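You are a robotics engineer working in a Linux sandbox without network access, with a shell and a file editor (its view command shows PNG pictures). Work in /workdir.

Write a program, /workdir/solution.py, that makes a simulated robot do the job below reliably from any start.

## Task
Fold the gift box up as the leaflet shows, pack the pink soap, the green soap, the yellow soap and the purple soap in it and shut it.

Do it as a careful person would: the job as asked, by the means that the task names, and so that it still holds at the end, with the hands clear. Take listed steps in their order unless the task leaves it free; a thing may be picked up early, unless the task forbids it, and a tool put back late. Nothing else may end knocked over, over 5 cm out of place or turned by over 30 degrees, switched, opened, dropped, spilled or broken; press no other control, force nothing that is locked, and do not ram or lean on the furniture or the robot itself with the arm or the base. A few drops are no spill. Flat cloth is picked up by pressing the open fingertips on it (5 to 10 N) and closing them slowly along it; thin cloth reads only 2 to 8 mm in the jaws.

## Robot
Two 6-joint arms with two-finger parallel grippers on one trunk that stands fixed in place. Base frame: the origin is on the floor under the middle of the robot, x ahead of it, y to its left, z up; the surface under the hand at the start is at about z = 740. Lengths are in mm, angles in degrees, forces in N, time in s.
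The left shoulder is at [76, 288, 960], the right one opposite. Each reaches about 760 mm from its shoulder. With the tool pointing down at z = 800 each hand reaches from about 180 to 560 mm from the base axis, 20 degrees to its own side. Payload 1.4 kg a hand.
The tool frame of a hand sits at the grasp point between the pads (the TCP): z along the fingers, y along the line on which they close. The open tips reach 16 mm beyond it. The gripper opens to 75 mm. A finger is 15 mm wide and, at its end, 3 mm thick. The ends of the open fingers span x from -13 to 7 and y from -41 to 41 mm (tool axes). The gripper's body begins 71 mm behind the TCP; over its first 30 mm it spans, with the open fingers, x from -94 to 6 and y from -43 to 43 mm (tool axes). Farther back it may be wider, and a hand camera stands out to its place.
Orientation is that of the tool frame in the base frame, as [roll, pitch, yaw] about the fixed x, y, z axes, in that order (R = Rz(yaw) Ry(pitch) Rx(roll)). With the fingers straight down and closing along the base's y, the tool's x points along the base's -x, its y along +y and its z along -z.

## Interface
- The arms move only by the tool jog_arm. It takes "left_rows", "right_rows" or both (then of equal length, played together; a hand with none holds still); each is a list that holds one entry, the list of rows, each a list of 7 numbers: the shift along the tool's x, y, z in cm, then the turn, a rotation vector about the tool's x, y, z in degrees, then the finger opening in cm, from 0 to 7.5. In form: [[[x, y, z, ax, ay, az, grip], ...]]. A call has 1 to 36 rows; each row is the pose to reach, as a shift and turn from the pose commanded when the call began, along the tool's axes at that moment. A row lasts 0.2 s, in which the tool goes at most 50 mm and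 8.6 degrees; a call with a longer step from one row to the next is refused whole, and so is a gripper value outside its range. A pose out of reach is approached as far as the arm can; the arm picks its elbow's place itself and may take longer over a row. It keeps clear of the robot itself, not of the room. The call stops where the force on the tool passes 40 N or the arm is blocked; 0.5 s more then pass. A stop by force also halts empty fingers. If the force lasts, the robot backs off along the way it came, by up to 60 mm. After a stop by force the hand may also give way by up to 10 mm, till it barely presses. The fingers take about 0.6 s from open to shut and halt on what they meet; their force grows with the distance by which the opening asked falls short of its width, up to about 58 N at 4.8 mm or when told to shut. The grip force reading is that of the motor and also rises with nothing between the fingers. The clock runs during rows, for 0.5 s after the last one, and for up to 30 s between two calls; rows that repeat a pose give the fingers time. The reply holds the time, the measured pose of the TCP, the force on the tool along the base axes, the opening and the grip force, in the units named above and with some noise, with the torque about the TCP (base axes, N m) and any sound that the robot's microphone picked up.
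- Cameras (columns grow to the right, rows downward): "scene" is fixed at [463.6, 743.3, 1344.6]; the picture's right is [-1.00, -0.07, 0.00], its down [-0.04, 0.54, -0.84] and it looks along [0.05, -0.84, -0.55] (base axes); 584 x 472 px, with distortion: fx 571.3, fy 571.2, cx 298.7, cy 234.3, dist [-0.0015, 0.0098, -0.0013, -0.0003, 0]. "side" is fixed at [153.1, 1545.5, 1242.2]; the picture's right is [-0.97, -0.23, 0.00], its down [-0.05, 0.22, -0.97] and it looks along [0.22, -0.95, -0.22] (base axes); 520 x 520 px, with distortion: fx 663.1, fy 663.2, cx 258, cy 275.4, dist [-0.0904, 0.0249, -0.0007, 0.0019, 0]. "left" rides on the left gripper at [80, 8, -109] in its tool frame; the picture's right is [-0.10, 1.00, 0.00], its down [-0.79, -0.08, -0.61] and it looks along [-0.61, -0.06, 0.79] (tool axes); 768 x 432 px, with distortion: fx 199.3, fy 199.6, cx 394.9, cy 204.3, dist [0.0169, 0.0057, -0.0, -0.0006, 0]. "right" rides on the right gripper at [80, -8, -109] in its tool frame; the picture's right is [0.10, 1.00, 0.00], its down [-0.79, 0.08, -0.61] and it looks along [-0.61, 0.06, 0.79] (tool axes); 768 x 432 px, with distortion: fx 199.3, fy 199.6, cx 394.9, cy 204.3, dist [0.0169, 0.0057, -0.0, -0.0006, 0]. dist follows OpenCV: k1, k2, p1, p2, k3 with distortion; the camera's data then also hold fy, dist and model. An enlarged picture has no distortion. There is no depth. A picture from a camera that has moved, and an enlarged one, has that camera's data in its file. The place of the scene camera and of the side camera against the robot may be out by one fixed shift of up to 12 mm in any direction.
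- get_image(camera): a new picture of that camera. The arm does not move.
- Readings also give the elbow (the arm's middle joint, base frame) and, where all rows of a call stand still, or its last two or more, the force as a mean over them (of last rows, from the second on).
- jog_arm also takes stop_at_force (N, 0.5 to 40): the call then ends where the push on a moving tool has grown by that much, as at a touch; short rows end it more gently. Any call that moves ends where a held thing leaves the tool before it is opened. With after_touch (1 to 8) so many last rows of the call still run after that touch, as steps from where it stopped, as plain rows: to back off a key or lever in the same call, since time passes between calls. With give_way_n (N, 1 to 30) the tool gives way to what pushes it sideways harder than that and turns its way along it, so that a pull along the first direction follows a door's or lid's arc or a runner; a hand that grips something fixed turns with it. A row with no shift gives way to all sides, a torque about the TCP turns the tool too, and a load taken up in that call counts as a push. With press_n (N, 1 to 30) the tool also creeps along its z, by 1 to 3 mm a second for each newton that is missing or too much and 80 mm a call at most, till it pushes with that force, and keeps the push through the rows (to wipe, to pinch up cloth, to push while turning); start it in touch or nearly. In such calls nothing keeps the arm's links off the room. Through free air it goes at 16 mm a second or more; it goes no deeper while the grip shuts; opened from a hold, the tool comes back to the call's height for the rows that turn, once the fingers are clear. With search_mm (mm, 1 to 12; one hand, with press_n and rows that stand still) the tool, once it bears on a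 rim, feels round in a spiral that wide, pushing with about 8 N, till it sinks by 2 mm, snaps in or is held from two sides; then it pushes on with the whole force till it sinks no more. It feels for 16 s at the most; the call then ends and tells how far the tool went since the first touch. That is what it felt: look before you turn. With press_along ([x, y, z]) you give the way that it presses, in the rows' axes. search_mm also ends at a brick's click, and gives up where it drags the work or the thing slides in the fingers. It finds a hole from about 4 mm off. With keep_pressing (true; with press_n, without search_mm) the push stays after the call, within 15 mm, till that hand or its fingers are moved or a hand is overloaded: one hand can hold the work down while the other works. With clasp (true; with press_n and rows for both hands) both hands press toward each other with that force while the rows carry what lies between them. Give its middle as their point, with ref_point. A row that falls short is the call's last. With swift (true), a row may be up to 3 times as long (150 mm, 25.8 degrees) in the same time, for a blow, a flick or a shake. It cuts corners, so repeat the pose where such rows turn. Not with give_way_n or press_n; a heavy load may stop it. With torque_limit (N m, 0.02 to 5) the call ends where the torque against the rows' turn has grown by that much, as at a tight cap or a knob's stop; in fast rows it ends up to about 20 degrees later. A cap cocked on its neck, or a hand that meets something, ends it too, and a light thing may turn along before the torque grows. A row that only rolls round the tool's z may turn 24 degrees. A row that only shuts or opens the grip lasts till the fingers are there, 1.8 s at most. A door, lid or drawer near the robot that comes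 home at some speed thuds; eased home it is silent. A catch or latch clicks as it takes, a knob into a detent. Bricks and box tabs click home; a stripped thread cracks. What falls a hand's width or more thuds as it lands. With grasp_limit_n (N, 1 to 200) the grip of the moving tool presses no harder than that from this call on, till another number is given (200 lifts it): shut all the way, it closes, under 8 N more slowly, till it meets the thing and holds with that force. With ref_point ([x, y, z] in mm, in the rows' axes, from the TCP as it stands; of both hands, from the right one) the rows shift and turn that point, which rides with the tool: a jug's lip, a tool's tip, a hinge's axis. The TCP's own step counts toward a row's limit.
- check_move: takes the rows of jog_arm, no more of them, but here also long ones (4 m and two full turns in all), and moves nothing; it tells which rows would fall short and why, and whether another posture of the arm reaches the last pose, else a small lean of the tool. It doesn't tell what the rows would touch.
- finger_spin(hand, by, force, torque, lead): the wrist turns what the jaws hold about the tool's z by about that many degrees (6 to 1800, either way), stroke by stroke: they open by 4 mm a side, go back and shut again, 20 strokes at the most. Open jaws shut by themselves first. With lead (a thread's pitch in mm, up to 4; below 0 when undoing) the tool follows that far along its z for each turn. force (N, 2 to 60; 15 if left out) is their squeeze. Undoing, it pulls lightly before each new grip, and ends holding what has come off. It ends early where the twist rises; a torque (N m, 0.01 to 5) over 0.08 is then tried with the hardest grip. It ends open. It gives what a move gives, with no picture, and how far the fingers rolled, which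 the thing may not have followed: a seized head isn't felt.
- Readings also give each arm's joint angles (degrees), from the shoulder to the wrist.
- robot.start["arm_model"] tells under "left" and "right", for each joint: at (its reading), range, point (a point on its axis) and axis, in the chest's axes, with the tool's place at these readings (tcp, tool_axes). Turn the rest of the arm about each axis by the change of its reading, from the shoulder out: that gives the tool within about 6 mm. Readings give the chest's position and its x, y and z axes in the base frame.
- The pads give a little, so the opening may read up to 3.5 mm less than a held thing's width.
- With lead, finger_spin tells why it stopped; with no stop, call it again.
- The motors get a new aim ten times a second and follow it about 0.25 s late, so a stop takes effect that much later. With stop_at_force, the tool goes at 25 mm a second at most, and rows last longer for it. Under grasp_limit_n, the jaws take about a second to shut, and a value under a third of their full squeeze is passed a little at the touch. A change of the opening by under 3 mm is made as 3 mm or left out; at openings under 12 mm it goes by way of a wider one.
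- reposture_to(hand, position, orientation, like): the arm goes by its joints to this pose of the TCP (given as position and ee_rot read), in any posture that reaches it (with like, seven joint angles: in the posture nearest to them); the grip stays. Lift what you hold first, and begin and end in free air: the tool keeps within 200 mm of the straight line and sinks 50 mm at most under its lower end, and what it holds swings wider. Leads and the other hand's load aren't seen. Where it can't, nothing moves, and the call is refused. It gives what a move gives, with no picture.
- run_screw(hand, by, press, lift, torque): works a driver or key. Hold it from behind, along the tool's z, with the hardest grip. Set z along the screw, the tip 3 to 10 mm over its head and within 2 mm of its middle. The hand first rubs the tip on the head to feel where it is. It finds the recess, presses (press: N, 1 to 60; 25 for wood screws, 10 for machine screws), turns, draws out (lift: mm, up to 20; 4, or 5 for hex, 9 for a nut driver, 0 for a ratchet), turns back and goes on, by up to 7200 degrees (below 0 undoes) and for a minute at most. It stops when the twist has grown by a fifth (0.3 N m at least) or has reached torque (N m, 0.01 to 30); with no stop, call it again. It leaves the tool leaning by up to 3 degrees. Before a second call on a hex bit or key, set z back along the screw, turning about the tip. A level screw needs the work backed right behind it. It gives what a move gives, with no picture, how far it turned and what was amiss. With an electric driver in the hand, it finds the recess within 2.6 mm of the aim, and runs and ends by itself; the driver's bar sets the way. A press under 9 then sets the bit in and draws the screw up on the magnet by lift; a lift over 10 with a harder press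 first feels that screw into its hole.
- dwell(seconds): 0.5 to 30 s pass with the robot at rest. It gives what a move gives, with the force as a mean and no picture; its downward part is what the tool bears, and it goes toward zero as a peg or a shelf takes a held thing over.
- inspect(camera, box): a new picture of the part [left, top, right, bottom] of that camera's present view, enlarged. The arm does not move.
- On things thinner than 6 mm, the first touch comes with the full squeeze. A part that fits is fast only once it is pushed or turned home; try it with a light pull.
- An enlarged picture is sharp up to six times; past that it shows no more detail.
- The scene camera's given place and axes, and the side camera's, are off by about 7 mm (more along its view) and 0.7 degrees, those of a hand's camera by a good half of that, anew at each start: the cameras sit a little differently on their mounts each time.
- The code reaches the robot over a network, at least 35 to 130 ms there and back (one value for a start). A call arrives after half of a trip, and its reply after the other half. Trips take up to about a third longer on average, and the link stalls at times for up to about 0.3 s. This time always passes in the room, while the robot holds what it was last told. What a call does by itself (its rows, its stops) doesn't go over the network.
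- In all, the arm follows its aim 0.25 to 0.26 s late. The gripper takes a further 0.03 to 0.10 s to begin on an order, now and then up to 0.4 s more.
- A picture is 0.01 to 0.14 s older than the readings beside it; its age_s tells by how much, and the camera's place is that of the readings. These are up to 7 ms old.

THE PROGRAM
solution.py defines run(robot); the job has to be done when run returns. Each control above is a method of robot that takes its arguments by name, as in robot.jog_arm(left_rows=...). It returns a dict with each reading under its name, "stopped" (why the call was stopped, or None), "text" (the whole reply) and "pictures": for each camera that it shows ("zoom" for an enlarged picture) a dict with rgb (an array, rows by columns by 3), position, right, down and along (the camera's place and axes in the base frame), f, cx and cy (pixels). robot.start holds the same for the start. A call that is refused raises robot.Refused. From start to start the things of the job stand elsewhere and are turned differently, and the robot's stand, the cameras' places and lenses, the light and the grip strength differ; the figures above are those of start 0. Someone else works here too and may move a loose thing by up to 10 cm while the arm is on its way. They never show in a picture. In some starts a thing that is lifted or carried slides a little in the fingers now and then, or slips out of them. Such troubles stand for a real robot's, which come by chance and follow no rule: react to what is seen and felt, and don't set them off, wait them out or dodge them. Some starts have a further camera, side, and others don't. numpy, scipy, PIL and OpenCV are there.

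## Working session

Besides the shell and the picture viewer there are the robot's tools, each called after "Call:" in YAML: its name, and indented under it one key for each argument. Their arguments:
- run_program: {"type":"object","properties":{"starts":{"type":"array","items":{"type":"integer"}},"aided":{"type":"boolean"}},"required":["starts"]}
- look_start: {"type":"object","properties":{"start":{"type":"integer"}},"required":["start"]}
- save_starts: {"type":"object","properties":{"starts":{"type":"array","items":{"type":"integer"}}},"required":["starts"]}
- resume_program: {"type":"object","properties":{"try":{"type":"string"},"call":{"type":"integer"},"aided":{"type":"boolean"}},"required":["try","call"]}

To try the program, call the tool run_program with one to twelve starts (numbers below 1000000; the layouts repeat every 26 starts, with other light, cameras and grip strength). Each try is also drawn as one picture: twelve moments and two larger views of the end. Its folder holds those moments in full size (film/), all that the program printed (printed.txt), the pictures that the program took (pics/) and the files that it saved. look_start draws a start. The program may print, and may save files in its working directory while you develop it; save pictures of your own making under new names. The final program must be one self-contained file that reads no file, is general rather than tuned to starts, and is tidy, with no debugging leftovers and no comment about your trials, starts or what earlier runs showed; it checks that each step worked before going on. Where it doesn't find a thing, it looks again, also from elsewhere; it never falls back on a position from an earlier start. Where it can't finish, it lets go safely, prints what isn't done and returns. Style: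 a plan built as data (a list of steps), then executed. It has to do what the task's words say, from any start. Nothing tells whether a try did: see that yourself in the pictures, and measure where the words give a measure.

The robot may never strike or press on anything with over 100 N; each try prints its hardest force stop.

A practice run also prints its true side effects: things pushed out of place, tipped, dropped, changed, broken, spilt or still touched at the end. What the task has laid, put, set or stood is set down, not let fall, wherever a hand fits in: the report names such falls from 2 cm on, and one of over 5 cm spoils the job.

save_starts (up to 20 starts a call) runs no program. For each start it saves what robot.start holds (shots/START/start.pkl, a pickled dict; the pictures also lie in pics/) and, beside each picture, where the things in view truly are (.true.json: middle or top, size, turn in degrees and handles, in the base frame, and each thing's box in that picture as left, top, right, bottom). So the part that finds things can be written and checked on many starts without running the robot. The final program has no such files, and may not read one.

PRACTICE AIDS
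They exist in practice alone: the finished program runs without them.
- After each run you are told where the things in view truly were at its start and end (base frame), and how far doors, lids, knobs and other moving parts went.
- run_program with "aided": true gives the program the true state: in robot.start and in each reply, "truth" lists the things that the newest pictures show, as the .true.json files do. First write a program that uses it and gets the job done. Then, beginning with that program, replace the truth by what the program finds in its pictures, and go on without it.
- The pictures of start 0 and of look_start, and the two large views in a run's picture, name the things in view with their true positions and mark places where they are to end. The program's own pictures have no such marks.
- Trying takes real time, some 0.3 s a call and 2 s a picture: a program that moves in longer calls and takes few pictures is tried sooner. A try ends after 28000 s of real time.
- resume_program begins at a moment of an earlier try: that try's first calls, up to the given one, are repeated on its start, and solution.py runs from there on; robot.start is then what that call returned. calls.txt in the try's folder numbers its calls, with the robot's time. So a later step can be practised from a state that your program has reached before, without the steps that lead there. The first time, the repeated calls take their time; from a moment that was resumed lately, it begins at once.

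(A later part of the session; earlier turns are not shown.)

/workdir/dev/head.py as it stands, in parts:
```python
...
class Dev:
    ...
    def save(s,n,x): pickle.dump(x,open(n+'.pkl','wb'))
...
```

Call:
run_program:
  starts: [144,145,146,147,148,149,150,151,152,153,154,155]

```text
start 144: the program ran to its end; ended at 1287 s after 1011 calls; force stops 0; side effects: none; picture: runs/074_start144/film.png
truly, at the start (base frame, mm): gift box middle [505.0, 202.0, 741.0], turned 132.0 degrees; soap middle [617.0, -94.0, 754.0], turned -86.0 degrees; gift box inside top [504.0, 201.0, 743.0], turned 132.0 degrees; soap middle [549.0, -99.0, 754.0], turned -46.0 degrees; soap middle [482.0, -103.0, 754.0], turned -6.0 degrees; soap middle [414.0, -107.0, 754.0], turned 34.0 degrees; gift box right lid wing middle [313.0, 163.0, 741.0], turned to 0.0 degrees (shut 90.0, open 0.0); gift box lid middle [382.0, 91.0, 741.0], turned to -0.0 degrees (shut 90.0, open 0.0); gift box lid flap middle [326.0, 40.0, 741.0], turned to 0.0 degrees (shut 90.0, open 0.0); gift box right back ear middle [368.0, 227.0, 741.0], turned to 0.0 degrees (shut 90.0, open 0.0); gift box back wall middle [442.0, 145.0, 741.0], turned to -0.0 degrees (shut 90.0, open 0.0); soap tray middle [516.0, -101.0, 745.0], turned 94.0 degrees; gift box left lid wing middle [447.0, 15.0, 741.0], turned to 0.0 degrees (shut 90.0, open 0.0); gift box right side middle [431.0, 284.0, 741.0], turned to -0.0 degrees (shut 90.0, open 0.0); gift box left back ear middle [516.0, 63.0, 741.0], turned to 0.0 degrees (shut 90.0, open 0.0); wing nut middle [561.0, -300.0, 758.0], turned 180.0 degrees
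truly, at the end (base frame, mm): gift box middle [432.0, 51.0, 741.0], turned 15.0 degrees; soap middle [397.0, 22.0, 753.0], turned 20.0 degrees; gift box inside top [432.0, 53.0, 743.0], turned 15.0 degrees; soap middle [409.0, 64.0, 753.0], turned 100.0 degrees; soap middle [453.0, 37.0, 753.0], turned 150.0 degrees; soap middle [466.0, 84.0, 753.0], turned 179.0 degrees; wing nut middle [561.0, -450.0, 758.0], turned 180.0 degrees; wing nut middle [561.0, -400.0, 758.0], turned 180.0 degrees; washcloth middle [476.0, 617.0, 761.0], its own corners [[522.0, 561.0, 743.0], [434.0, 621.0, 743.0], [405.0, 731.0, 749.0], [601.0, 621.0, 745.0]], 40% lying open; wing nut middle [561.0, -350.0, 758.0], turned 180.0 degrees; wing nut middle [561.0, -300.0, 758.0], turned 180.0 degrees; parts holder middle [679.0, -375.0, 750.0], turned -90.0 degrees; long wall middle [709.0, -450.0, 773.0], turned 180.0 degrees; long wall middle [709.0, -400.0, 773.0], turned 180.0 degrees; short wall middle [709.0, -350.0, 773.0], turned 180.0 degrees; short wall middle [709.0, -300.0, 773.0], turned 180.0 degrees
truly, parts that move: gift box right lid wing turns from 90 (shut) to 0 (open) degrees: 0 at the start, 0 to 161.5 on the way, 91.3 at the end; gift box lid turns from 90 (shut) to 0 (open) degrees: -0 at the start, -0.1 to 94.8 on the way, 94.8 at the end; gift box lid flap turns from 90 (shut) to 0 (open) degrees: 0 at the start, 0 to 115.1 on the way, 84.8 at the end; gift box right back ear turns from 90 (shut) to 0 (open) degrees: 0 at the start, -5.5 to 153.8 on the way, 89.4 at the end; gift box back wall turns from 90 (shut) to 0 (open) degrees: -0 at the start, -0.3 to 90.5 on the way, 87.5 at the end; gift box left lid wing turns from 90 (shut) to 0 (open) degrees: 0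 at the start, 0 to 161.7 on the way, 91.6 at the end; gift box right side turns from 90 (shut) to 0 (open) degrees: -0 at the start, -0 to 137.2 on the way, 89.7 at the end; gift box left back ear turns from 90 (shut) to 0 (open) degrees: 0 at the start, -9.5 to 157.4 on the way, 89.4 at the end

start 145: the program ran to its end; ended at 1192 s after 802 calls; force stops 0; side effects: none; picture: runs/074_start145/film.png
truly, at the start (base frame, mm): gift box middle [499.0, 68.0, 741.0], turned -8.0 degrees; soap middle [593.0, -292.0, 754.0], turned -123.0 degrees; gift box inside top [500.0, 70.0, 743.0], turned -8.0 degrees; soap middle [536.0, -255.0, 754.0], turned -83.0 degrees; soap middle [480.0, -217.0, 754.0], turned -43.0 degrees; soap middle [423.0, -180.0, 754.0], turned -3.0 degrees; gift box left front ear middle [378.0, -3.0, 741.0], turned to -0.0 degrees (shut 90.0, open 0.0); gift box left side middle [390.0, 84.0, 741.0], turned to -0.0 degrees (shut 90.0, open 0.0); soap tray middle [508.0, -236.0, 745.0], turned 57.0 degrees; gift box left back ear middle [402.0, 168.0, 741.0], turned to 0.0 degrees (shut 90.0, open 0.0); gift box front wall middle [488.0, -17.0, 741.0], turned to -0.0 degrees (shut 90.0, open 0.0); gift box wall top middle [484.0, -44.0, 741.0], turned to -0.0 degrees (shut 90.0, open 0.0); gift box inner wall middle [480.0, -70.0, 741.0], turned to -0.0 degrees (shut 90.0, open 0.0); wing nut middle [561.0, -400.0, 758.0], turned 180.0 degrees; gift box left lid wing middle [424.0, 249.0, 741.0], turned to 0.0 degrees (shut 90.0, open 0.0); wing nut middle [561.0, -450.0, 758.0], turned 180.0 degrees
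truly, at the end (base frame, mm): gift box middle [461.0, 16.0, 741.0], turned 26.0 degrees; soap middle [432.0, -15.0, 753.0], turned -109.0 degrees; gift box inside top [460.0, 18.0, 743.0], turned 26.0 degrees; soap middle [439.0, 26.0, 753.0], turned 17.0 degrees; soap middle [481.0, 6.0, 753.0], turned -56.0 degrees; soap middle [488.0, 50.0, 753.0], turned 142.0 degrees; washcloth middle [476.0, 517.0, 761.0], its own corners [[522.0, 461.0, 743.0], [434.0, 521.0, 743.0], [405.0, 631.0, 749.0], [601.0, 521.0, 745.0]], 40% lying open; wing nut middle [561.0, -550.0, 758.0], turned 180.0 degrees; wing nut middle [561.0, -500.0, 758.0], turned 180.0 degrees; wing nut middle [561.0, -450.0, 758.0], turned 180.0 degrees; wing nut middle [561.0, -400.0, 758.0], turned 180.0 degrees; soap tray middle [506.0, -236.0, 745.0], turned 57.0 degrees
truly, parts that move: gift box left front ear turns from 90 (shut) to 0 (open) degrees: -0 at the start, -1.1 to 142.7 on the way, 89.6 at the end; gift box left side turns from 90 (shut) to 0 (open) degrees: -0 at the start, -0 to 134.8 on the way, 89.7 at the end; gift box left back ear turns from 90 (shut) to 0 (open) degrees: 0 at the start, -1.1 to 156.5 on the way, 89.4 at the end; gift box front wall turns from 90 (shut) to 0 (open) degrees: -0 at the start, -0.8 to 90.6 on the way, 89.4 at the end; gift box wall top turns from 90 (shut) to 0 (open) degrees: -0 at the start, -0.3 to 94.7 on the way, 92.7 at the end; gift box inner wall turns from 90 (shut) to 0 (open) degrees: -0 at the start, -0 to 111 on the way, 86.5 at the end; gift box left lid wing turns from 90 (shut) to 0 (open) degrees: 0 at the start, 0 to 164.4 on the way, 92.7 at the end; gift box lid flap turns from 90 (shut) to 0 (open) degrees: 0 at the start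, 0 to 126.9 on the way, 85.7 at the end

start 146: the program ran to its end; ended at 1217 s after 867 calls; force stops 0; side effects: none; picture: runs/074_start146/film.png
truly, at the start (base frame, mm): gift box middle [532.0, 185.0, 741.0], turned -67.0 degrees; soap middle [509.0, -57.0, 754.0], turned -42.0 degrees; gift box inside top [534.0, 186.0, 743.0], turned -67.0 degrees; soap middle [464.0, -108.0, 754.0], turned -2.0 degrees; soap middle [418.0, -158.0, 754.0], turned 38.0 degrees; soap middle [373.0, -209.0, 754.0], turned 78.0 degrees; soap tray middle [441.0, -133.0, 745.0], turned 138.0 degrees; gift box inner wall middle [403.0, 130.0, 741.0], turned to -0.0 degrees (shut 90.0, open 0.0); gift box wall top middle [428.0, 141.0, 741.0], turned to -0.0 degrees (shut 90.0, open 0.0); gift box left front ear middle [409.0, 253.0, 741.0], turned to -0.0 degrees (shut 90.0, open 0.0); gift box front wall middle [453.0, 151.0, 741.0], turned to -0.0 degrees (shut 90.0, open 0.0); gift box right front ear middle [495.0, 49.0, 741.0], turned to -0.0 degrees (shut 90.0, open 0.0); wing nut middle [611.0, -300.0, 758.0], turned 180.0 degrees; gift box left side middle [489.0, 287.0, 741.0], turned to -0.0 degrees (shut 90.0, open 0.0); wing nut middle [611.0, -350.0, 758.0], turned 180.0 degrees; gift box right side middle [575.0, 83.0, 741.0], turned to -0.0 degrees (shut 90.0, open 0.0)
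truly, at the end (base frame, mm): gift box middle [414.0, 88.0, 741.0], turned 9.0 degrees; soap middle [381.0, 67.0, 753.0], turned -38.0 degrees; gift box inside top [414.0, 89.0, 743.0], turned 9.0 degrees; soap middle [395.0, 110.0, 753.0], turned 167.0 degrees; soap middle [435.0, 72.0, 753.0], turned 157.0 degrees; soap middle [453.0, 116.0, 753.0], turned -133.0 degrees; washcloth middle [526.0, 617.0, 761.0], its own corners [[572.0, 561.0, 743.0], [484.0, 621.0, 743.0], [455.0, 731.0, 749.0], [651.0, 621.0, 745.0]], 40% lying open; wing nut middle [611.0, -450.0, 758.0], turned 180.0 degrees; wing nut middle [611.0, -400.0, 758.0], turned 180.0 degrees; wing nut middle [611.0, -350.0, 758.0], turned 180.0 degrees; wing nut middle [611.0, -300.0, 758.0], turned 180.0 degrees; gift box back wall middle [405.0, 150.0, 766.0], turned to 87.5 degrees (shut 90.0, open 0.0); gift box left back ear middle [346.0, 137.0, 766.0], turned to 89.5 degrees (shut 90.0, open 0.0); gift box right back ear middle [464.0, 155.0, 766.0], turned to 89.4 degrees (shut 90.0, open 0.0); soap tray middle [441.0, -133.0, 745.0], turned 138.0 degrees; gift box lid middle [413.0, 95.0, 787.0], turned to 94.5 degrees (shut 90.0, open 0.0)
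truly, parts that move: gift box inner wall turns from 90 (shut) to 0 (open) degrees: -0 at the start, -0 to 114.8 on the way, 90.5 at the end; gift box wall top turns from 90 (shut) to 0 (open) degrees: -0 at the start, -0.3 to 91.8 on the way, 88.7 at the end; gift box left front ear turns from 90 (shut) to 0 (open) degrees: -0 at the start, -6.3 to 144.3 on the way, 89.6 at the end; gift box front wall turns from 90 (shut) to 0 (open) degrees: -0 at the start, -1.1 to 90.7 on the way, 89.4 at the end; gift box right front ear turns from 90 (shut) to 0 (open) degrees: -0 at the start, -6.6 to 141.3 on the way, 89.6 at the end; gift box left side turns from 90 (shut) to 0 (open) degrees: -0 at the start, -0 to 137.5 on the way, 89.6 at the end; gift box right side turns from 90 (shut) to 0 (open) degrees: -0 at the start, -0 to 137.7 on the way, 89.4 at the end; gift box left back ear turns from 90 (shut) to 0 (open) degrees: 0 at the start, -6.3 to 158.2 on the way, 89.5 at the end

start 147: the program ran to its end; ended at 1229 s after 889 calls; force stops 0; side effects: none; picture: runs/074_start147/film.png
truly, at the start (base frame, mm): gift box middle [481.0, 248.0, 741.0], turned 95.0 degrees; soap middle [329.0, -57.0, 754.0], turned 92.0 degrees; gift box inside top [480.0, 248.0, 743.0], turned 95.0 degrees; soap middle [397.0, -55.0, 754.0], turned 132.0 degrees; soap middle [465.0, -53.0, 754.0], turned 172.0 degrees; soap middle [533.0, -50.0, 754.0], turned -148.0 degrees; gift box back wall middle [396.0, 241.0, 741.0], turned to -0.0 degrees (shut 90.0, open 0.0); gift box lid middle [315.0, 235.0, 741.0], turned to -0.0 degrees (shut 90.0, open 0.0); gift box right lid wing middle [305.0, 334.0, 741.0], turned to 0.0 degrees (shut 90.0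, open 0.0); gift box left lid wing middle [321.0, 135.0, 741.0], turned to 0.0 degrees (shut 90.0, open 0.0); gift box right back ear middle [387.0, 351.0, 741.0], turned to 0.0 degrees (shut 90.0, open 0.0); gift box left back ear middle [405.0, 131.0, 741.0], turned to 0.0 degrees (shut 90.0, open 0.0); gift box lid flap middle [240.0, 229.0, 741.0], turned to -0.0 degrees (shut 90.0, open 0.0); gift box right side middle [472.0, 358.0, 741.0], turned to -0.0 degrees (shut 90.0, open 0.0); gift box left side middle [490.0, 138.0, 741.0], turned to -0.0 degrees (shut 90.0, open 0.0); gift box front wall middle [567.0, 255.0, 741.0], turned to -0.0 degrees (shut 90.0, open 0.0)
truly, at the end (base frame, mm): gift box middle [418.0, 93.0, 741.0], turned 2.0 degrees; soap middle [379.0, 74.0, 753.0], turned -126.0 degrees; gift box inside top [418.0, 95.0, 743.0], turned 2.0 degrees; soap middle [401.0, 117.0, 753.0], turned -100.0 degrees; soap middle [437.0, 76.0, 753.0], turned -37.0 degrees; soap middle [458.0, 113.0, 753.0], turned -47.0 degrees; wing nut middle [561.0, -400.0, 758.0], turned -180.0 degrees; washcloth middle [475.0, 667.0, 761.0], its own corners [[521.0, 611.0, 743.0], [434.0, 671.0, 743.0], [405.0, 782.0, 749.0], [600.0, 672.0, 745.0]], 40% lying open; wing nut middle [561.0, -350.0, 758.0], turned -180.0 degrees; wing nut middle [561.0, -300.0, 758.0], turned -180.0 degrees; wing nut middle [561.0, -250.0, 758.0], turned -180.0 degrees; long wall middle [709.0, -400.0, 773.0], turned -180.0 degrees; parts holder middle [679.0, -325.0, 750.0], turned -90.0 degrees; long wall middle [709.0, -350.0, 773.0], turned -180.0 degrees; short wall middle [709.0, -300.0, 773.0], turned -180.0 degrees; gift box left back ear middle [356.0, 150.0, 766.0],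 turned to 89.4 degrees (shut 90.0, open 0.0)
truly, parts that move: gift box back wall turns from 90 (shut) to 0 (open) degrees: -0 at the start, -0.3 to 90.5 on the way, 87.5 at the end; gift box lid turns from 90 (shut) to 0 (open) degrees: -0 at the start, -0.1 to 94.7 on the way, 94.7 at the end; gift box right lid wing turns from 90 (shut) to 0 (open) degrees: 0 at the start, 0 to 159.2 on the way, 90 at the end; gift box left lid wing turns from 90 (shut) to 0 (open) degrees: 0 at the start, 0 to 159.7 on the way, 90.2 at the end; gift box right back ear turns from 90 (shut) to 0 (open) degrees: 0 at the start, -7.1 to 156.4 on the way, 89.4 at the end; gift box left back ear turns from 90 (shut) to 0 (open) degrees: 0 at the start, -8.2 to 155 on the way, 89.4 at the end; gift box lid flap turns from 90 (shut) to 0 (open) degrees: -0 at the start, -0 to 116.3 on the way, 84.9 at the end; gift box right side turns from 90 (shut) to 0 (open) degrees: -0 at the start, -0 to 138 on the way, 89.5 at the end

start 148: the program ran to its end; ended at 1145 s after 769 calls; force stops 0; side effects: none; picture: runs/074_start148/film.png
truly, at the start (base frame, mm): gift box middle [452.0, 225.0, 741.0], turned 32.0 degrees; soap middle [338.0, -49.0, 754.0], turned 70.0 degrees; gift box inside top [452.0, 227.0, 743.0], turned 32.0 degrees; soap middle [402.0, -72.0, 754.0], turned 110.0 degrees; soap middle [466.0, -96.0, 754.0], turned 150.0 degrees; soap middle [530.0, -119.0, 754.0], turned -170.0 degrees; gift box left side middle [359.0, 166.0, 741.0], turned to -0.0 degrees (shut 90.0, open 0.0); gift box left back ear middle [314.0, 239.0, 741.0], turned to 0.0 degrees (shut 90.0, open 0.0); gift box left front ear middle [406.0, 93.0, 741.0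], turned to -0.0 degrees (shut 90.0, open 0.0); gift box front wall middle [498.0, 153.0, 741.0], turned to -0.0 degrees (shut 90.0, open 0.0); gift box back wall middle [407.0, 298.0, 741.0], turned to -0.0 degrees (shut 90.0, open 0.0); gift box wall top middle [513.0, 130.0, 741.0], turned to -0.0 degrees (shut 90.0, open 0.0); gift box left lid wing middle [278.0, 315.0, 741.0], turned to 0.0 degrees (shut 90.0, open 0.0); gift box inner wall middle [527.0, 107.0, 741.0], turned to -0.0 degrees (shut 90.0, open 0.0); gift box lid middle [364.0, 366.0, 741.0], turned to -0.0 degrees (shut 90.0, open 0.0); gift box right side middle [546.0, 284.0, 741.0], turned to -0.0 degrees (shut 90.0, open 0.0)
truly, at the end (base frame, mm): gift box middle [441.0, 98.0, 741.0], turned 5.0 degrees; soap middle [403.0, 75.0, 753.0], turned -147.0 degrees; gift box inside top [441.0, 99.0, 743.0], turned 5.0 degrees; soap middle [421.0, 116.0, 753.0], turned -111.0 degrees; soap middle [458.0, 80.0, 753.0], turned -47.0 degrees; soap middle [478.0, 122.0, 753.0], turned -76.0 degrees; washcloth middle [476.0, 617.0, 761.0], its own corners [[522.0, 561.0, 743.0], [434.0, 621.0, 743.0], [405.0, 731.0, 749.0], [601.0, 621.0, 745.0]], 40% lying open; wing nut middle [561.0, -450.0, 758.0], turned 180.0 degrees; wing nut middle [561.0, -400.0, 758.0], turned 180.0 degrees; wing nut middle [561.0, -350.0, 758.0], turned 180.0 degrees; wing nut middle [561.0, -300.0, 758.0], turned 180.0 degrees; parts holder middle [679.0, -375.0, 750.0], turned -90.0 degrees; long wall middle [709.0, -450.0, 773.0], turned 180.0 degrees; long wall middle [709.0, -400.0, 773.0], turned 180.0 degrees; short wall middle [709.0, -350.0, 773.0], turned 180.0 degrees; short wall middle [709.0, -300.0, 773.0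], turned 180.0 degrees
truly, parts that move: gift box left side turns from 90 (shut) to 0 (open) degrees: -0 at the start, -0 to 139.3 on the way, 89.7 at the end; gift box left back ear turns from 90 (shut) to 0 (open) degrees: 0 at the start, -10 to 156.4 on the way, 89.4 at the end; gift box left front ear turns from 90 (shut) to 0 (open) degrees: -0 at the start, -10 to 139 on the way, 89.6 at the end; gift box front wall turns from 90 (shut) to 0 (open) degrees: -0 at the start, -0.9 to 90.6 on the way, 89.4 at the end; gift box back wall turns from 90 (shut) to 0 (open) degrees: -0 at the start, -0.5 to 90.5 on the way, 87.8 at the end; gift box wall top turns from 90 (shut) to 0 (open) degrees: -0 at the start, -0.3 to 92.9 on the way, 91.1 at the end; gift box left lid wing turns from 90 (shut) to 0 (open) degrees: 0 at the start, 0 to 163.7 on the way, 93.6 at the end; gift box inner wall turns from 90 (shut) to 0 (open) degrees: -0 at the start, -0 to 113.5 on the way, 88 at the end

start 149: the program ran to its end; ended at 1231 s after 806 calls; force stops 0; side effects: none; picture: runs/074_start149/film.png
truly, at the start (base frame, mm): gift box middle [477.0, 80.0, 741.0], turned -42.0 degrees; soap middle [379.0, -188.0, 754.0], turned 89.0 degrees; gift box inside top [478.0, 81.0, 743.0], turned -42.0 degrees; soap middle [447.0, -189.0, 754.0], turned 129.0 degrees; soap middle [515.0, -190.0, 754.0], turned 169.0 degrees; soap middle [583.0, -191.0, 754.0], turned -151.0 degrees; gift box left front ear middle [336.0, 89.0, 741.0], turned to -0.0 degrees (shut 90.0, open 0.0); gift box left side middle [394.0, 154.0, 741.0], turned to -0.0 degrees (shut 90.0, open 0.0); gift box front wall middle [419.0, 16.0, 741.0], turned to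 -0.0 degrees (shut 90.0, open 0.0); gift box wall top middle [401.0, -4.0, 741.0], turned to -0.0 degrees (shut 90.0, open 0.0); gift box inner wall middle [383.0, -24.0, 741.0], turned to -0.0 degrees (shut 90.0, open 0.0); gift box left back ear middle [451.0, 217.0, 741.0], turned to 0.0 degrees (shut 90.0, open 0.0); gift box back wall middle [534.0, 144.0, 741.0], turned to -0.0 degrees (shut 90.0, open 0.0); gift box right front ear middle [501.0, -59.0, 741.0], turned to -0.0 degrees (shut 90.0, open 0.0); gift box right side middle [559.0, 6.0, 741.0], turned to -0.0 degrees (shut 90.0, open 0.0); gift box left lid wing middle [515.0, 272.0, 741.0], turned to 0.0 degrees (shut 90.0, open 0.0)
truly, at the end (base frame, mm): gift box middle [448.0, 20.0, 741.0], turned 19.0 degrees; soap middle [416.0, -8.0, 753.0], turned -101.0 degrees; gift box inside top [447.0, 21.0, 743.0], turned 19.0 degrees; soap middle [426.0, 34.0, 753.0], turned -77.0 degrees; soap middle [470.0, 9.0, 753.0], turned -22.0 degrees; soap middle [481.0, 51.0, 753.0], turned -22.0 degrees; washcloth middle [476.0, 517.0, 761.0], its own corners [[522.0, 461.0, 743.0], [434.0, 521.0, 743.0], [405.0, 631.0, 749.0], [601.0, 521.0, 745.0]], 40% lying open; wing nut middle [561.0, -550.0, 758.0], turned 180.0 degrees; wing nut middle [561.0, -500.0, 758.0], turned 180.0 degrees; wing nut middle [561.0, -450.0, 758.0], turned 180.0 degrees; wing nut middle [561.0, -400.0, 758.0], turned 180.0 degrees
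truly, parts that move: gift box left front ear turns from 90 (shut) to 0 (open) degrees: -0 at the start, -3.8 to 142.4 on the way, 89.6 at the end; gift box left side turns from 90 (shut) to 0 (open) degrees: -0 at the start, -0 to 136.3 on the way, 89.6 at the end; gift box front wall turns from 90 (shut) to 0 (open) degrees: -0 at the start, -0.6 to 90.7 on the way, 89.4 at the end; gift box wall top turns from 90 (shut) to 0 (open) degrees: -0 at the start, -0.3 to 93.8 on the way, 90.6 at the end; gift box inner wall turns from 90 (shut) to 0 (open) degrees: -0 at the start, -0 to 119.8 on the way, 88.5 at the end; gift box left back ear turns from 90 (shut) to 0 (open) degrees: 0 at the start, -3.8 to 157.2 on the way, 89.4 at the end; gift box back wall turns from 90 (shut) to 0 (open) degrees: -0 at the start, -0.5 to 90.5 on the way, 87.4 at the end; gift box right front ear turns from 90 (shut) to 0 (open) degrees: -0 at the start, -7.1 to 143.4 on the way, 89.6 at the end

start 150: the program ran to its end; ended at 1153 s after 789 calls; force stops 0; side effects: none; picture: runs/074_start150/film.png
truly, at the start (base frame, mm): gift box middle [494.0, 29.0, 741.0], turned -27.0 degrees; soap middle [478.0, -255.0, 754.0], turned 76.0 degrees; gift box inside top [495.0, 30.0, 743.0], turned -27.0 degrees; soap middle [544.0, -272.0, 754.0], turned 116.0 degrees; soap middle [610.0, -288.0, 754.0], turned 156.0 degrees; soap middle [676.0, -305.0, 754.0], turned -164.0 degrees; gift box left front ear middle [356.0, 2.0, 741.0], turned to -0.0 degrees (shut 90.0, open 0.0); gift box left side middle [396.0, 79.0, 741.0], turned to -0.0 degrees (shut 90.0, open 0.0); gift box wall top middle [443.0, -72.0, 741.0], turned to -0.0 degrees (shut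 90.0, open 0.0); gift box front wall middle [455.0, -48.0, 741.0], turned to -0.0 degrees (shut 90.0, open 0.0); gift box inner wall middle [430.0, -96.0, 741.0], turned to -0.0 degrees (shut 90.0, open 0.0); gift box left back ear middle [435.0, 155.0, 741.0], turned to 0.0 degrees (shut 90.0, open 0.0); gift box back wall middle [534.0, 105.0, 741.0], turned to -0.0 degrees (shut 90.0, open 0.0); gift box left lid wing middle [484.0, 224.0, 741.0], turned to 0.0 degrees (shut 90.0, open 0.0); gift box right front ear middle [553.0, -100.0, 741.0], turned to -0.0 degrees (shut 90.0, open 0.0); gift box right side middle [593.0, -22.0, 741.0], turned to -0.0 degrees (shut 90.0, open 0.0)
truly, at the end (base frame, mm): gift box middle [446.0, 31.0, 741.0], turned 22.0 degrees; soap middle [415.0, 2.0, 753.0], turned -92.0 degrees; gift box inside top [446.0, 33.0, 743.0], turned 22.0 degrees; soap middle [423.0, 46.0, 753.0], turned -74.0 degrees; soap middle [469.0, 21.0, 753.0], turned -42.0 degrees; soap middle [474.0, 68.0, 753.0], turned -70.0 degrees; washcloth middle [476.0, 467.0, 761.0], its own corners [[522.0, 411.0, 743.0], [434.0, 471.0, 743.0], [405.0, 581.0, 749.0], [601.0, 471.0, 745.0]], 40% lying open; wing nut middle [561.0, -550.0, 758.0], turned 180.0 degrees; wing nut middle [561.0, -500.0, 758.0], turned 180.0 degrees; wing nut middle [561.0, -600.0, 758.0], turned 180.0 degrees; wing nut middle [561.0, -450.0, 758.0], turned 180.0 degrees
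truly, parts that move: gift box left front ear turns from 90 (shut) to 0 (open) degrees: -0 at the start, -7.1 to 145.9 on the way, 89.6 at the end; gift box left side turns from 90 (shut) to 0 (open) degrees: -0 at the start, -0 to 138 on the way, 89.6 at the end; gift box wall top turns from 90 (shut) to 0 (open) degrees: -0 at the start, -0.3 to 93.1 on the way, 91.7 at the end; gift box front wall turns from 90 (shut) to 0 (open) degrees: -0 at the start, -0.5 to 90.6 on the way, 89.4 at the end; gift box inner wall turns from 90 (shut) to 0 (open) degrees: -0 at the start, -0 to 112.8 on the way, 87.5 at the end; gift box left back ear turns from 90 (shut) to 0 (open) degrees: 0 at the start, -7.1 to 156.2 on the way, 89.4 at the end; gift box back wall turns from 90 (shut) to 0 (open) degrees: -0 at the start, -0.6 to 90.5 on the way, 87.5 at the end; gift box left lid wing turns from 90 (shut) to 0 (open) degrees: 0 at the start, 0 to 157.4 on the way, 89.3 at the end

start 151: the program ran to its end; ended at 1248 s after 947 calls; force stops 0; side effects: none; picture: runs/074_start151/film.png
truly, at the start (base frame, mm): gift box middle [415.0, 97.0, 741.0], turned -96.0 degrees; soap middle [320.0, -82.0, 754.0], turned -8.0 degrees; gift box inside top [416.0, 97.0, 743.0], turned -96.0 degrees; soap middle [310.0, -149.0, 754.0], turned 32.0 degrees; soap middle [301.0, -217.0, 754.0], turned 72.0 degrees; soap middle [291.0, -284.0, 754.0], turned 112.0 degrees; soap tray middle [305.0, -183.0, 745.0], turned 172.0 degrees; gift box inner wall middle [275.0, 112.0, 741.0], turned to -0.0 degrees (shut 90.0, open 0.0); gift box wall top middle [302.0, 109.0, 741.0], turned to -0.0 degrees (shut 90.0, open 0.0); gift box front wall middle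 [329.0, 106.0, 741.0], turned to -0.0 degrees (shut 90.0, open 0.0); gift box right front ear middle [316.0, -4.0, 741.0], turned to -0.0 degrees (shut 90.0, open 0.0); gift box right side middle [403.0, -13.0, 741.0], turned to -0.0 degrees (shut 90.0, open 0.0); gift box left front ear middle [339.0, 216.0, 741.0], turned to -0.0 degrees (shut 90.0, open 0.0); wing nut middle [511.0, -350.0, 758.0], turned 180.0 degrees; wing nut middle [511.0, -400.0, 758.0], turned 180.0 degrees; gift box left side middle [426.0, 207.0, 741.0], turned to -0.0 degrees (shut 90.0, open 0.0)
truly, at the end (base frame, mm): gift box middle [486.0, -15.0, 741.0], turned 18.0 degrees; soap middle [454.0, -43.0, 753.0], turned 160.0 degrees; gift box inside top [486.0, -13.0, 743.0], turned 18.0 degrees; soap middle [466.0, 1.0, 753.0], turned -174.0 degrees; soap middle [507.0, -24.0, 753.0], turned 111.0 degrees; soap middle [519.0, 21.0, 753.0], turned -78.0 degrees; washcloth middle [426.0, 567.0, 761.0], its own corners [[472.0, 511.0, 743.0], [384.0, 571.0, 743.0], [355.0, 681.0, 749.0], [551.0, 571.0, 745.0]], 40% lying open; wing nut middle [511.0, -500.0, 758.0], turned 180.0 degrees; wing nut middle [511.0, -450.0, 758.0], turned 180.0 degrees; wing nut middle [511.0, -400.0, 758.0], turned 180.0 degrees; wing nut middle [511.0, -350.0, 758.0], turned 180.0 degrees; long wall middle [659.0, -500.0, 773.0], turned 180.0 degrees; parts holder middle [629.0, -425.0, 750.0], turned -90.0 degrees; soap tray middle [305.0, -183.0, 745.0], turned 172.0 degrees; long wall middle [659.0, -450.0, 773.0], turned 180.0 degrees; short wall middle [659.0, -400.0, 773.0], turned 180.0 degrees
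truly, parts that move: gift box inner wall turns from 90 (shut) to 0 (open) degrees: -0 at the start, -0 to 116.2 on the way, 91.6 at the end; gift box wall top turns from 90 (shut) to 0 (open) degrees: -0 at the start, -0.3 to 89.4 on the way, 87.6 at the end; gift box front wall turns from 90 (shut) to 0 (open) degrees: -0 at the start, -0.2 to 90.8 on the way, 89.4 at the end; gift box right front ear turns from 90 (shut) to 0 (open) degrees: -0 at the start, -5.7 to 141.3 on the way, 89.6 at the end; gift box right side turns from 90 (shut) to 0 (open) degrees: -0 at the start, -0 to 137.3 on the way, 89.2 at the end; gift box left front ear turns from 90 (shut) to 0 (open) degrees: -0 at the start, -7.2 to 148 on the way, 89.6 at the end; gift box left side turns from 90 (shut) to 0 (open) degrees: -0 at the start, -0 to 138 on the way, 89.5 at the end; gift box right back ear turns from 90 (shut) to 0 (open) degrees: 0 at the start, -5.7 to 156.1 on the way, 89.5 at the end

start 152: the program ran to its end; ended at 1199 s after 858 calls; force stops 0; side effects: none; picture: runs/074_start152/film.png
truly, at the start (base frame, mm): gift box middle [401.0, 130.0, 741.0], turned -90.0 degrees; soap middle [421.0, -88.0, 754.0], turned 79.0 degrees; gift box inside top [403.0, 130.0, 743.0], turned -90.0 degrees; soap middle [488.0, -101.0, 754.0], turned 119.0 degrees; soap middle [554.0, -113.0, 754.0], turned 159.0 degrees; soap middle [621.0, -126.0, 754.0], turned -161.0 degrees; gift box inner wall middle [261.0, 130.0, 741.0], turned to -0.0 degrees (shut 90.0, open 0.0); gift box wall top middle [288.0, 130.0, 741.0], turned to -0.0 degrees (shut 90.0, open 0.0); gift box front wall middle [316.0, 130.0, 741.0], turned to -0.0 degrees (shut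 90.0, open 0.0); gift box right front ear middle [314.0, 20.0, 741.0], turned to -0.0 degrees (shut 90.0, open 0.0); soap tray middle [521.0, -107.0, 745.0], turned -101.0 degrees; wing nut middle [511.0, -350.0, 758.0], turned 180.0 degrees; gift box right side middle [401.0, 19.0, 741.0], turned to -0.0 degrees (shut 90.0, open 0.0); gift box left front ear middle [314.0, 241.0, 741.0], turned to -0.0 degrees (shut 90.0, open 0.0); gift box right back ear middle [486.0, 19.0, 741.0], turned to 0.0 degrees (shut 90.0, open 0.0); wing nut middle [511.0, -400.0, 758.0], turned 180.0 degrees
truly, at the end (base frame, mm): gift box middle [416.0, 74.0, 741.0], turned 13.0 degrees; soap middle [379.0, 47.0, 753.0], turned -107.0 degrees; gift box inside top [415.0, 75.0, 743.0], turned 13.0 degrees; soap middle [395.0, 91.0, 753.0], turned -83.0 degrees; soap middle [434.0, 61.0, 753.0], turned -35.0 degrees; soap middle [450.0, 101.0, 753.0], turned -87.0 degrees; washcloth middle [426.0, 567.0, 761.0], its own corners [[472.0, 511.0, 743.0], [384.0, 571.0, 743.0], [355.0, 681.0, 749.0], [551.0, 571.0, 745.0]], 40% lying open; wing nut middle [511.0, -450.0, 758.0], turned 180.0 degrees; wing nut middle [511.0, -500.0, 758.0], turned 180.0 degrees; wing nut middle [511.0, -400.0, 758.0], turned 180.0 degrees; wing nut middle [511.0, -350.0, 758.0], turned 180.0 degrees; parts holder middle [629.0, -425.0, 750.0], turned -90.0 degrees; long wall middle [659.0, -450.0, 773.0], turned 180.0 degrees; long wall middle [659.0, -500.0, 773.0], turned 180.0 degrees; short wall middle [659.0, -400.0, 773.0], turned 180.0 degrees; short wall middle [659.0, -350.0, 773.0], turned 180.0 degrees
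truly, parts that move: gift box inner wall turns from 90 (shut) to 0 (open) degrees: -0 at the start, -0 to 114 on the way, 89.1 at the end; gift box wall top turns from 90 (shut) to 0 (open) degrees: -0 at the start, -0.2 to 93.4 on the way, 90 at the end; gift box front wall turns from 90 (shut) to 0 (open) degrees: -0 at the start, -0.1 to 90.6 on the way, 89.4 at the end; gift box right front ear turns from 90 (shut) to 0 (open) degrees: -0 at the start, -6 to 141.3 on the way, 89.6 at the end; gift box right side turns from 90 (shut) to 0 (open) degrees: -0 at the start, -0 to 137.4 on the way, 89.4 at the end; gift box left front ear turns from 90 (shut) to 0 (open) degrees: -0 at the start, -1.7 to 143.4 on the way, 89.6 at the end; gift box right back ear turns from 90 (shut) to 0 (open) degrees: 0 at the start, -6 to 155 on the way, 89.4 at the end; gift box right lid wing turns from 90 (shut) to 0 (open) degrees: 0 at the start, 0 to 160.6 on the way, 90.3 at the end

start 153: the program ran to its end; ended at 1105 s after 812 calls; force stops 0; side effects: none; picture: runs/074_start153/film.png
truly, at the start (base frame, mm): gift box middle [475.0, 98.0, 741.0], turned 102.0 degrees; soap middle [557.0, -265.0, 754.0], turned -111.0 degrees; gift box inside top [473.0, 97.0, 743.0], turned 102.0 degrees; soap middle [494.0, -240.0, 754.0], turned -71.0 degrees; soap middle [430.0, -216.0, 754.0], turned -31.0 degrees; soap middle [367.0, -192.0, 754.0], turned 9.0 degrees; gift box lid middle [312.0, 62.0, 741.0], turned to -0.0 degrees (shut 90.0, open 0.0); gift box right lid wing middle [288.0, 159.0, 741.0], turned to 0.0 degrees (shut 90.0, open 0.0); gift box back wall middle [391.0, 79.0, 741.0], turned to -0.0 degrees (shut 90.0, open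 0.0); soap tray middle [462.0, -228.0, 745.0], turned 69.0 degrees; gift box lid flap middle [238.0, 46.0, 741.0], turned to -0.0 degrees (shut 90.0, open 0.0); gift box right back ear middle [368.0, 187.0, 741.0], turned to 0.0 degrees (shut 90.0, open 0.0); gift box left lid wing middle [330.0, -36.0, 741.0], turned to 0.0 degrees (shut 90.0, open 0.0); gift box left back ear middle [415.0, -28.0, 741.0], turned to 0.0 degrees (shut 90.0, open 0.0); gift box right side middle [451.0, 206.0, 741.0], turned to 0.0 degrees (shut 90.0, open 0.0); gift box left side middle [498.0, -11.0, 741.0], turned to -0.0 degrees (shut 90.0, open 0.0)
truly, at the end (base frame, mm): gift box middle [455.0, 21.0, 741.0], turned 21.0 degrees; soap middle [425.0, -12.0, 753.0], turned 87.0 degrees; gift box inside top [454.0, 23.0, 743.0], turned 21.0 degrees; soap middle [432.0, 34.0, 753.0], turned 15.0 degrees; soap middle [477.0, 7.0, 753.0], turned 139.0 degrees; soap middle [486.0, 56.0, 753.0], turned -176.0 degrees; washcloth middle [476.0, 517.0, 761.0], its own corners [[522.0, 461.0, 743.0], [434.0, 521.0, 743.0], [405.0, 631.0, 749.0], [601.0, 521.0, 745.0]], 40% lying open; wing nut middle [561.0, -550.0, 758.0], turned 180.0 degrees; wing nut middle [561.0, -500.0, 758.0], turned 180.0 degrees; wing nut middle [561.0, -450.0, 758.0], turned 180.0 degrees; wing nut middle [561.0, -400.0, 758.0], turned 180.0 degrees; soap tray middle [461.0, -228.0, 745.0], turned 69.0 degrees
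truly, parts that move: gift box lid turns from 90 (shut) to 0 (open) degrees: -0 at the start, -0.1 to 94.2 on the way, 94.2 at the end; gift box right lid wing turns from 90 (shut) to 0 (open) degrees: 0 at the start, 0 to 160.3 on the way, 90.4 at the end; gift box back wall turns from 90 (shut) to 0 (open) degrees: -0 at the start, -0.5 to 90.6 on the way, 87.5 at the end; gift box lid flap turns from 90 (shut) to 0 (open) degrees: -0 at the start, -0 to 123.8 on the way, 85.4 at the end; gift box right back ear turns from 90 (shut) to 0 (open) degrees: 0 at the start, -8 to 159 on the way, 89.4 at the end; gift box left lid wing turns from 90 (shut) to 0 (open) degrees: 0 at the start, 0 to 157.5 on the way, 89.1 at the end; gift box left back ear turns from 90 (shut) to 0 (open) degrees: 0 at the start, -8.1 to 158 on the way, 89.4 at the end; gift box right side turns from 90 (shut) to 0 (open) degrees: 0 at the start, 0 to 138.4 on the way, 89.7 at the end

start 154: the program ran to its end; ended at 1385 s after 917 calls; force stops 5, the hardest at 40 N; side effects: none; picture: runs/074_start154/film.png
truly, at the start (base frame, mm): gift box middle [502.0, 113.0, 741.0], turned -23.0 degrees; soap middle [613.0, -170.0, 754.0], turned -97.0 degrees; gift box inside top [502.0, 114.0, 743.0], turned -23.0 degrees; soap middle [546.0, -161.0, 754.0], turned -57.0 degrees; soap middle [478.0, -153.0, 754.0], turned -17.0 degrees; soap middle [411.0, -144.0, 754.0], turned 23.0 degrees; gift box left front ear middle [366.0, 76.0, 741.0], turned to -0.0 degrees (shut 90.0, open 0.0); gift box left side middle [400.0, 156.0, 741.0], turned to -0.0 degrees (shut 90.0, open 0.0); gift box wall top middle [457.0, 9.0, 741.0], turned to -0.0 degrees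 (shut 90.0, open 0.0); gift box inner wall middle [447.0, -16.0, 741.0], turned to -0.0 degrees (shut 90.0, open 0.0); gift box front wall middle [468.0, 34.0, 741.0], turned to -0.0 degrees (shut 90.0, open 0.0); soap tray middle [512.0, -157.0, 745.0], turned 83.0 degrees; gift box left back ear middle [433.0, 235.0, 741.0], turned to 0.0 degrees (shut 90.0, open 0.0); wing nut middle [561.0, -350.0, 758.0], turned 180.0 degrees; gift box back wall middle [535.0, 192.0, 741.0], turned to -0.0 degrees (shut 90.0, open 0.0); wing nut middle [561.0, -400.0, 758.0], turned 180.0 degrees
truly, at the end (base frame, mm): gift box middle [484.0, 14.0, 741.0], turned 26.0 degrees; soap middle [455.0, -25.0, 753.0], turned 28.0 degrees; gift box inside top [483.0, 16.0, 743.0], turned 26.0 degrees; soap middle [458.0, 29.0, 753.0], turned 103.0 degrees; soap middle [503.0, 6.0, 753.0], turned 145.0 degrees; soap middle [513.0, 55.0, 753.0], turned 178.0 degrees; washcloth middle [476.0, 567.0, 761.0], its own corners [[522.0, 511.0, 743.0], [434.0, 571.0, 743.0], [405.0, 681.0, 749.0], [601.0, 571.0, 745.0]], 40% lying open; wing nut middle [561.0, -450.0, 758.0], turned 180.0 degrees; wing nut middle [561.0, -400.0, 758.0], turned 180.0 degrees; wing nut middle [561.0, -500.0, 758.0], turned 180.0 degrees; wing nut middle [561.0, -350.0, 758.0], turned 180.0 degrees; parts holder middle [679.0, -425.0, 750.0], turned -90.0 degrees; long wall middle [709.0, -450.0, 773.0], turned 180.0 degrees; long wall middle [709.0, -500.0, 773.0], turned 180.0 degrees; short wall middle [709.0, -400.0, 773.0], turned 180.0 degrees; soap tray middle [507.0, -163.0, 745.0], turned 84.0 degrees
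truly, parts that move: gift box left front ear turns from 90 (shut) to 0 (open) degrees: -0 at the start, -9 to 145.2 on the way, 89.6 at the end; gift box left side turns from 90 (shut) to 0 (open) degrees: -0 at the start, -0 to 138.8 on the way, 89.5 at the end; gift box wall top turns from 90 (shut) to 0 (open) degrees: -0 at the start, -0.3 to 92.6 on the way, 91 at the end; gift box inner wall turns from 90 (shut) to 0 (open) degrees: -0 at the start, -0.1 to 112.8 on the way, 88.1 at the end; gift box front wall turns from 90 (shut) to 0 (open) degrees: -0 at the start, -0.4 to 90.7 on the way, 89.4 at the end; gift box left back ear turns from 90 (shut) to 0 (open) degrees: 0 at the start, -9 to 156.6 on the way, 89.4 at the end; gift box back wall turns from 90 (shut) to 0 (open) degrees: -0 at the start, -0.4 to 90.5 on the way, 86.8 at the end; gift box left lid wing turns from 90 (shut) to 0 (open) degrees: 0 at the start, 0 to 163.1 on the way, 92.6 at the end

start 155: the program ran to its end; ended at 1251 s after 953 calls; force stops 0; side effects: none; picture: runs/074_start155/film.png
truly, at the start (base frame, mm): gift box middle [475.0, 129.0, 741.0], turned -21.0 degrees; soap middle [391.0, -152.0, 754.0], turned 72.0 degrees; gift box inside top [476.0, 131.0, 743.0], turned -21.0 degrees; soap middle [456.0, -173.0, 754.0], turned 112.0 degrees; soap middle [520.0, -195.0, 754.0], turned 152.0 degrees; soap middle [585.0, -216.0, 754.0], turned -168.0 degrees; gift box left front ear middle [341.0, 88.0, 741.0], turned to -0.0 degrees (shut 90.0, open 0.0); gift box left side middle [372.0, 169.0, 741.0], turned to -0.0 degrees (shut 90.0, open 0.0); gift box front wall middle [444.0, 49.0, 741.0], turned to -0.0 degrees (shut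 90.0, open 0.0); gift box wall top middle [434.0, 24.0, 741.0], turned to -0.0 degrees (shut 90.0, open 0.0); gift box left back ear middle [404.0, 249.0, 741.0], turned to 0.0 degrees (shut 90.0, open 0.0); gift box inner wall middle [424.0, -1.0, 741.0], turned to -0.0 degrees (shut 90.0, open 0.0); gift box back wall middle [507.0, 209.0, 741.0], turned to -0.0 degrees (shut 90.0, open 0.0); gift box left lid wing middle [444.0, 323.0, 741.0], turned to 0.0 degrees (shut 90.0, open 0.0); wing nut middle [561.0, -550.0, 758.0], turned 180.0 degrees; wing nut middle [561.0, -500.0, 758.0], turned 180.0 degrees
truly, at the end (base frame, mm): gift box middle [449.0, 23.0, 741.0], turned 16.0 degrees; soap middle [415.0, -6.0, 753.0], turned -112.0 degrees; gift box inside top [449.0, 25.0, 743.0], turned 16.0 degrees; soap middle [425.0, 36.0, 753.0], turned -78.0 degrees; soap middle [471.0, 10.0, 753.0], turned -31.0 degrees; soap middle [484.0, 54.0, 753.0], turned -102.0 degrees; washcloth middle [476.0, 517.0, 761.0], its own corners [[522.0, 461.0, 743.0], [434.0, 521.0, 743.0], [405.0, 631.0, 749.0], [601.0, 521.0, 745.0]], 40% lying open; wing nut middle [561.0, -550.0, 758.0], turned 180.0 degrees; wing nut middle [561.0, -500.0, 758.0], turned 180.0 degrees; wing nut middle [561.0, -450.0, 758.0], turned 180.0 degrees; wing nut middle [561.0, -400.0, 758.0], turned 180.0 degrees
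truly, parts that move: gift box left front ear turns from 90 (shut) to 0 (open) degrees: -0 at the start, -0.1 to 144.5 on the way, 89.6 at the end; gift box left side turns from 90 (shut) to 0 (open) degrees: -0 at the start, -0 to 134.1 on the way, 89.3 at the end; gift box front wall turns from 90 (shut) to 0 (open) degrees: -0 at the start, -0 to 90.9 on the way, 89.4 at the end; gift box wall top turns from 90 (shut) to 0 (open) degrees: -0 at the start, -0.3 to 90.5 on the way, 88.9 at the end; gift box left back ear turns from 90 (shut) to 0 (open) degrees: 0 at the start, -0.1 to 153.5 on the way, 89.4 at the end; gift box inner wall turns from 90 (shut) to 0 (open) degrees: -0 at the start, -0 to 118 on the way, 90.3 at the end; gift box back wall turns from 90 (shut) to 0 (open) degrees: -0 at the start, -0.7 to 90.5 on the way, 87.4 at the end; gift box left lid wing turns from 90 (shut) to 0 (open) degrees: 0 at the start, 0 to 161.1 on the way, 90.4 at the end
```

```bash
cd /workdir; for d in runs/074_*; do echo "$d: $(wc -c < $d/printed.txt) $(head -c 300 $d/printed.txt)"; done; ls runs/074_start154 runs/074_start154/film; cmp solution.py tmp/final_074.py && echo same
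```

```text
runs/074_start144: 0 
runs/074_start145: 0 
runs/074_start146: 0 
runs/074_start147: 0 
runs/074_start148: 0 
runs/074_start149: 0 
runs/074_start150: 0 
runs/074_start151: 0 
runs/074_start152: 0 
runs/074_start153: 0 
runs/074_start154: 0 
runs/074_start155: 0 
runs/074_start154:
calls.txt
film
film.png
pics
printed.txt
solution.py

runs/074_start154/film:
00_0s.png
01_41s.png
02_99s.png
03_153s.png
04_218s.png
05_306s.png
06_489s.png
07_678s.png
08_837s.png
09_981s.png
10_1211s.png
11_1385s.png
same
```

View /workdir/runs/074_start154/film.png

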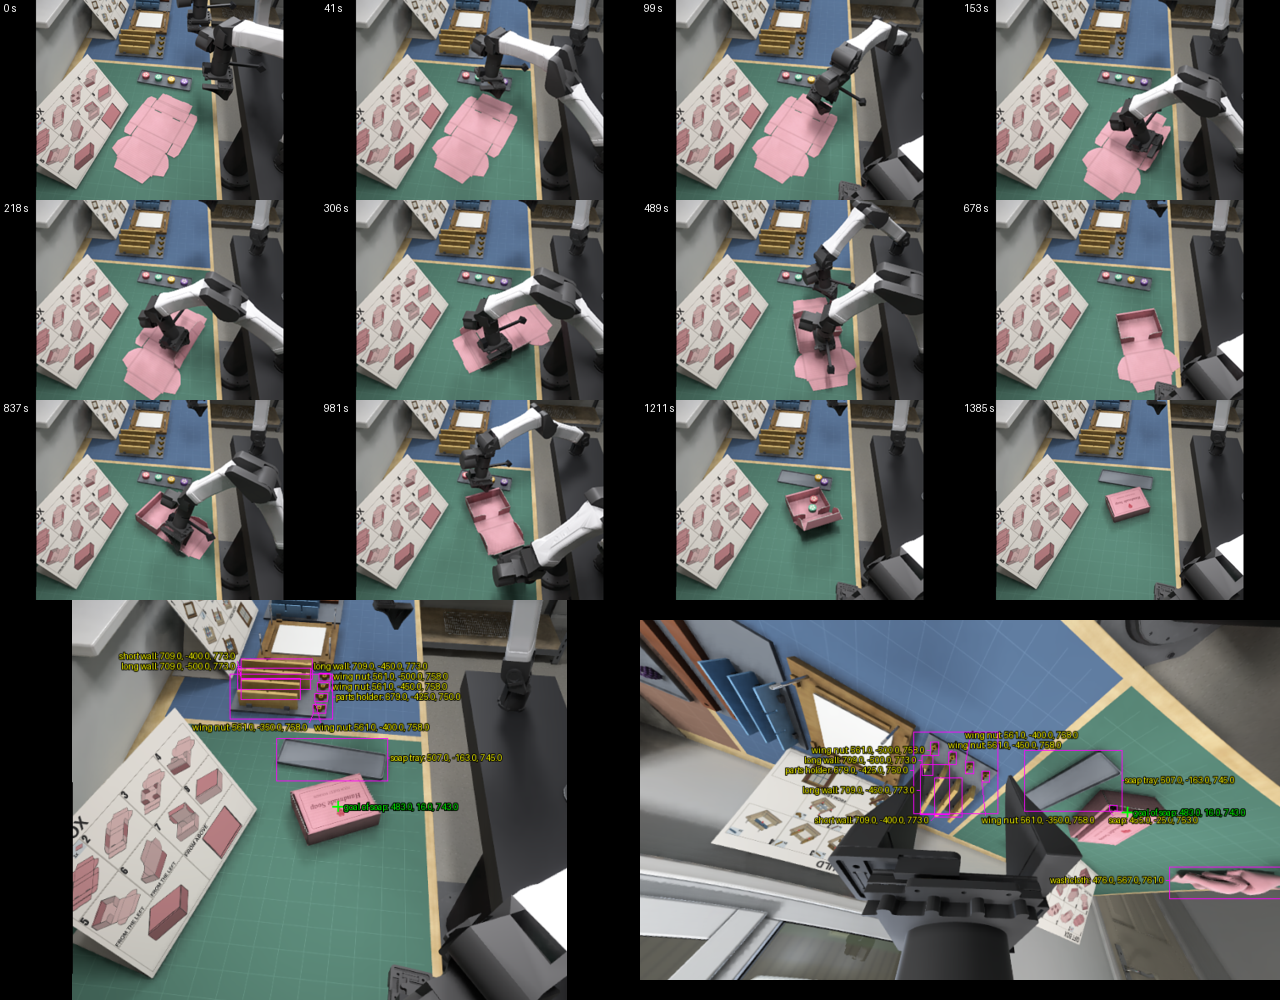

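```bash
cd /workdir; cat > tmp/ends.py <<'E'
import sys,glob
from PIL import Image,ImageDraw
ds=sorted(glob.glob(f'/workdir/runs/{sys.argv[1]}_start*'))
W,H=400,330
o=Image.new('RGB',(W*4,H*((len(ds)+3)//4)))
import numpy as np
for i,d in enumerate(ds):
    im=Image.open(sorted(glob.glob(d+'/film/*.png'))[-1]).convert('RGB');a=np.array(im).astype(int)
    m=(a[...,0]>a[...,1]+30)&(a[...,2]>a[...,1])
    from scipy import ndimage
    l,n=ndimage.label(ndimage.binary_opening(m,iterations=3));k=1+np.argmax(np.bincount(l.ravel())[1:]) if n else 0
    y,x=ndimage.center_of_mass(l==k)
    c=im.crop((int(x-110),int(y-90),int(x+110),int(y+90))).resize((W,H),Image.LANCZOS);ImageDraw.Draw(c).text((4,4),d.split('start')[-1],fill=(255,255,0))
    o.paste(c,(i%4*W,i//4*H))
o.save('/workdir/tmp/ends.png')
E
python3 tmp/ends.py 074; grep -n -i "stop\|force" runs/074_start154/calls.txt | cut -c1-220 | head -30; head -5 runs/074_start154/calls.txt | cut -c1-200
```

```text
1 0.1 s inspect
2 0.3 s inspect
3 0.4 s inspect
4 6.5 s jog_arm
5 10.4 s jog_arm
```

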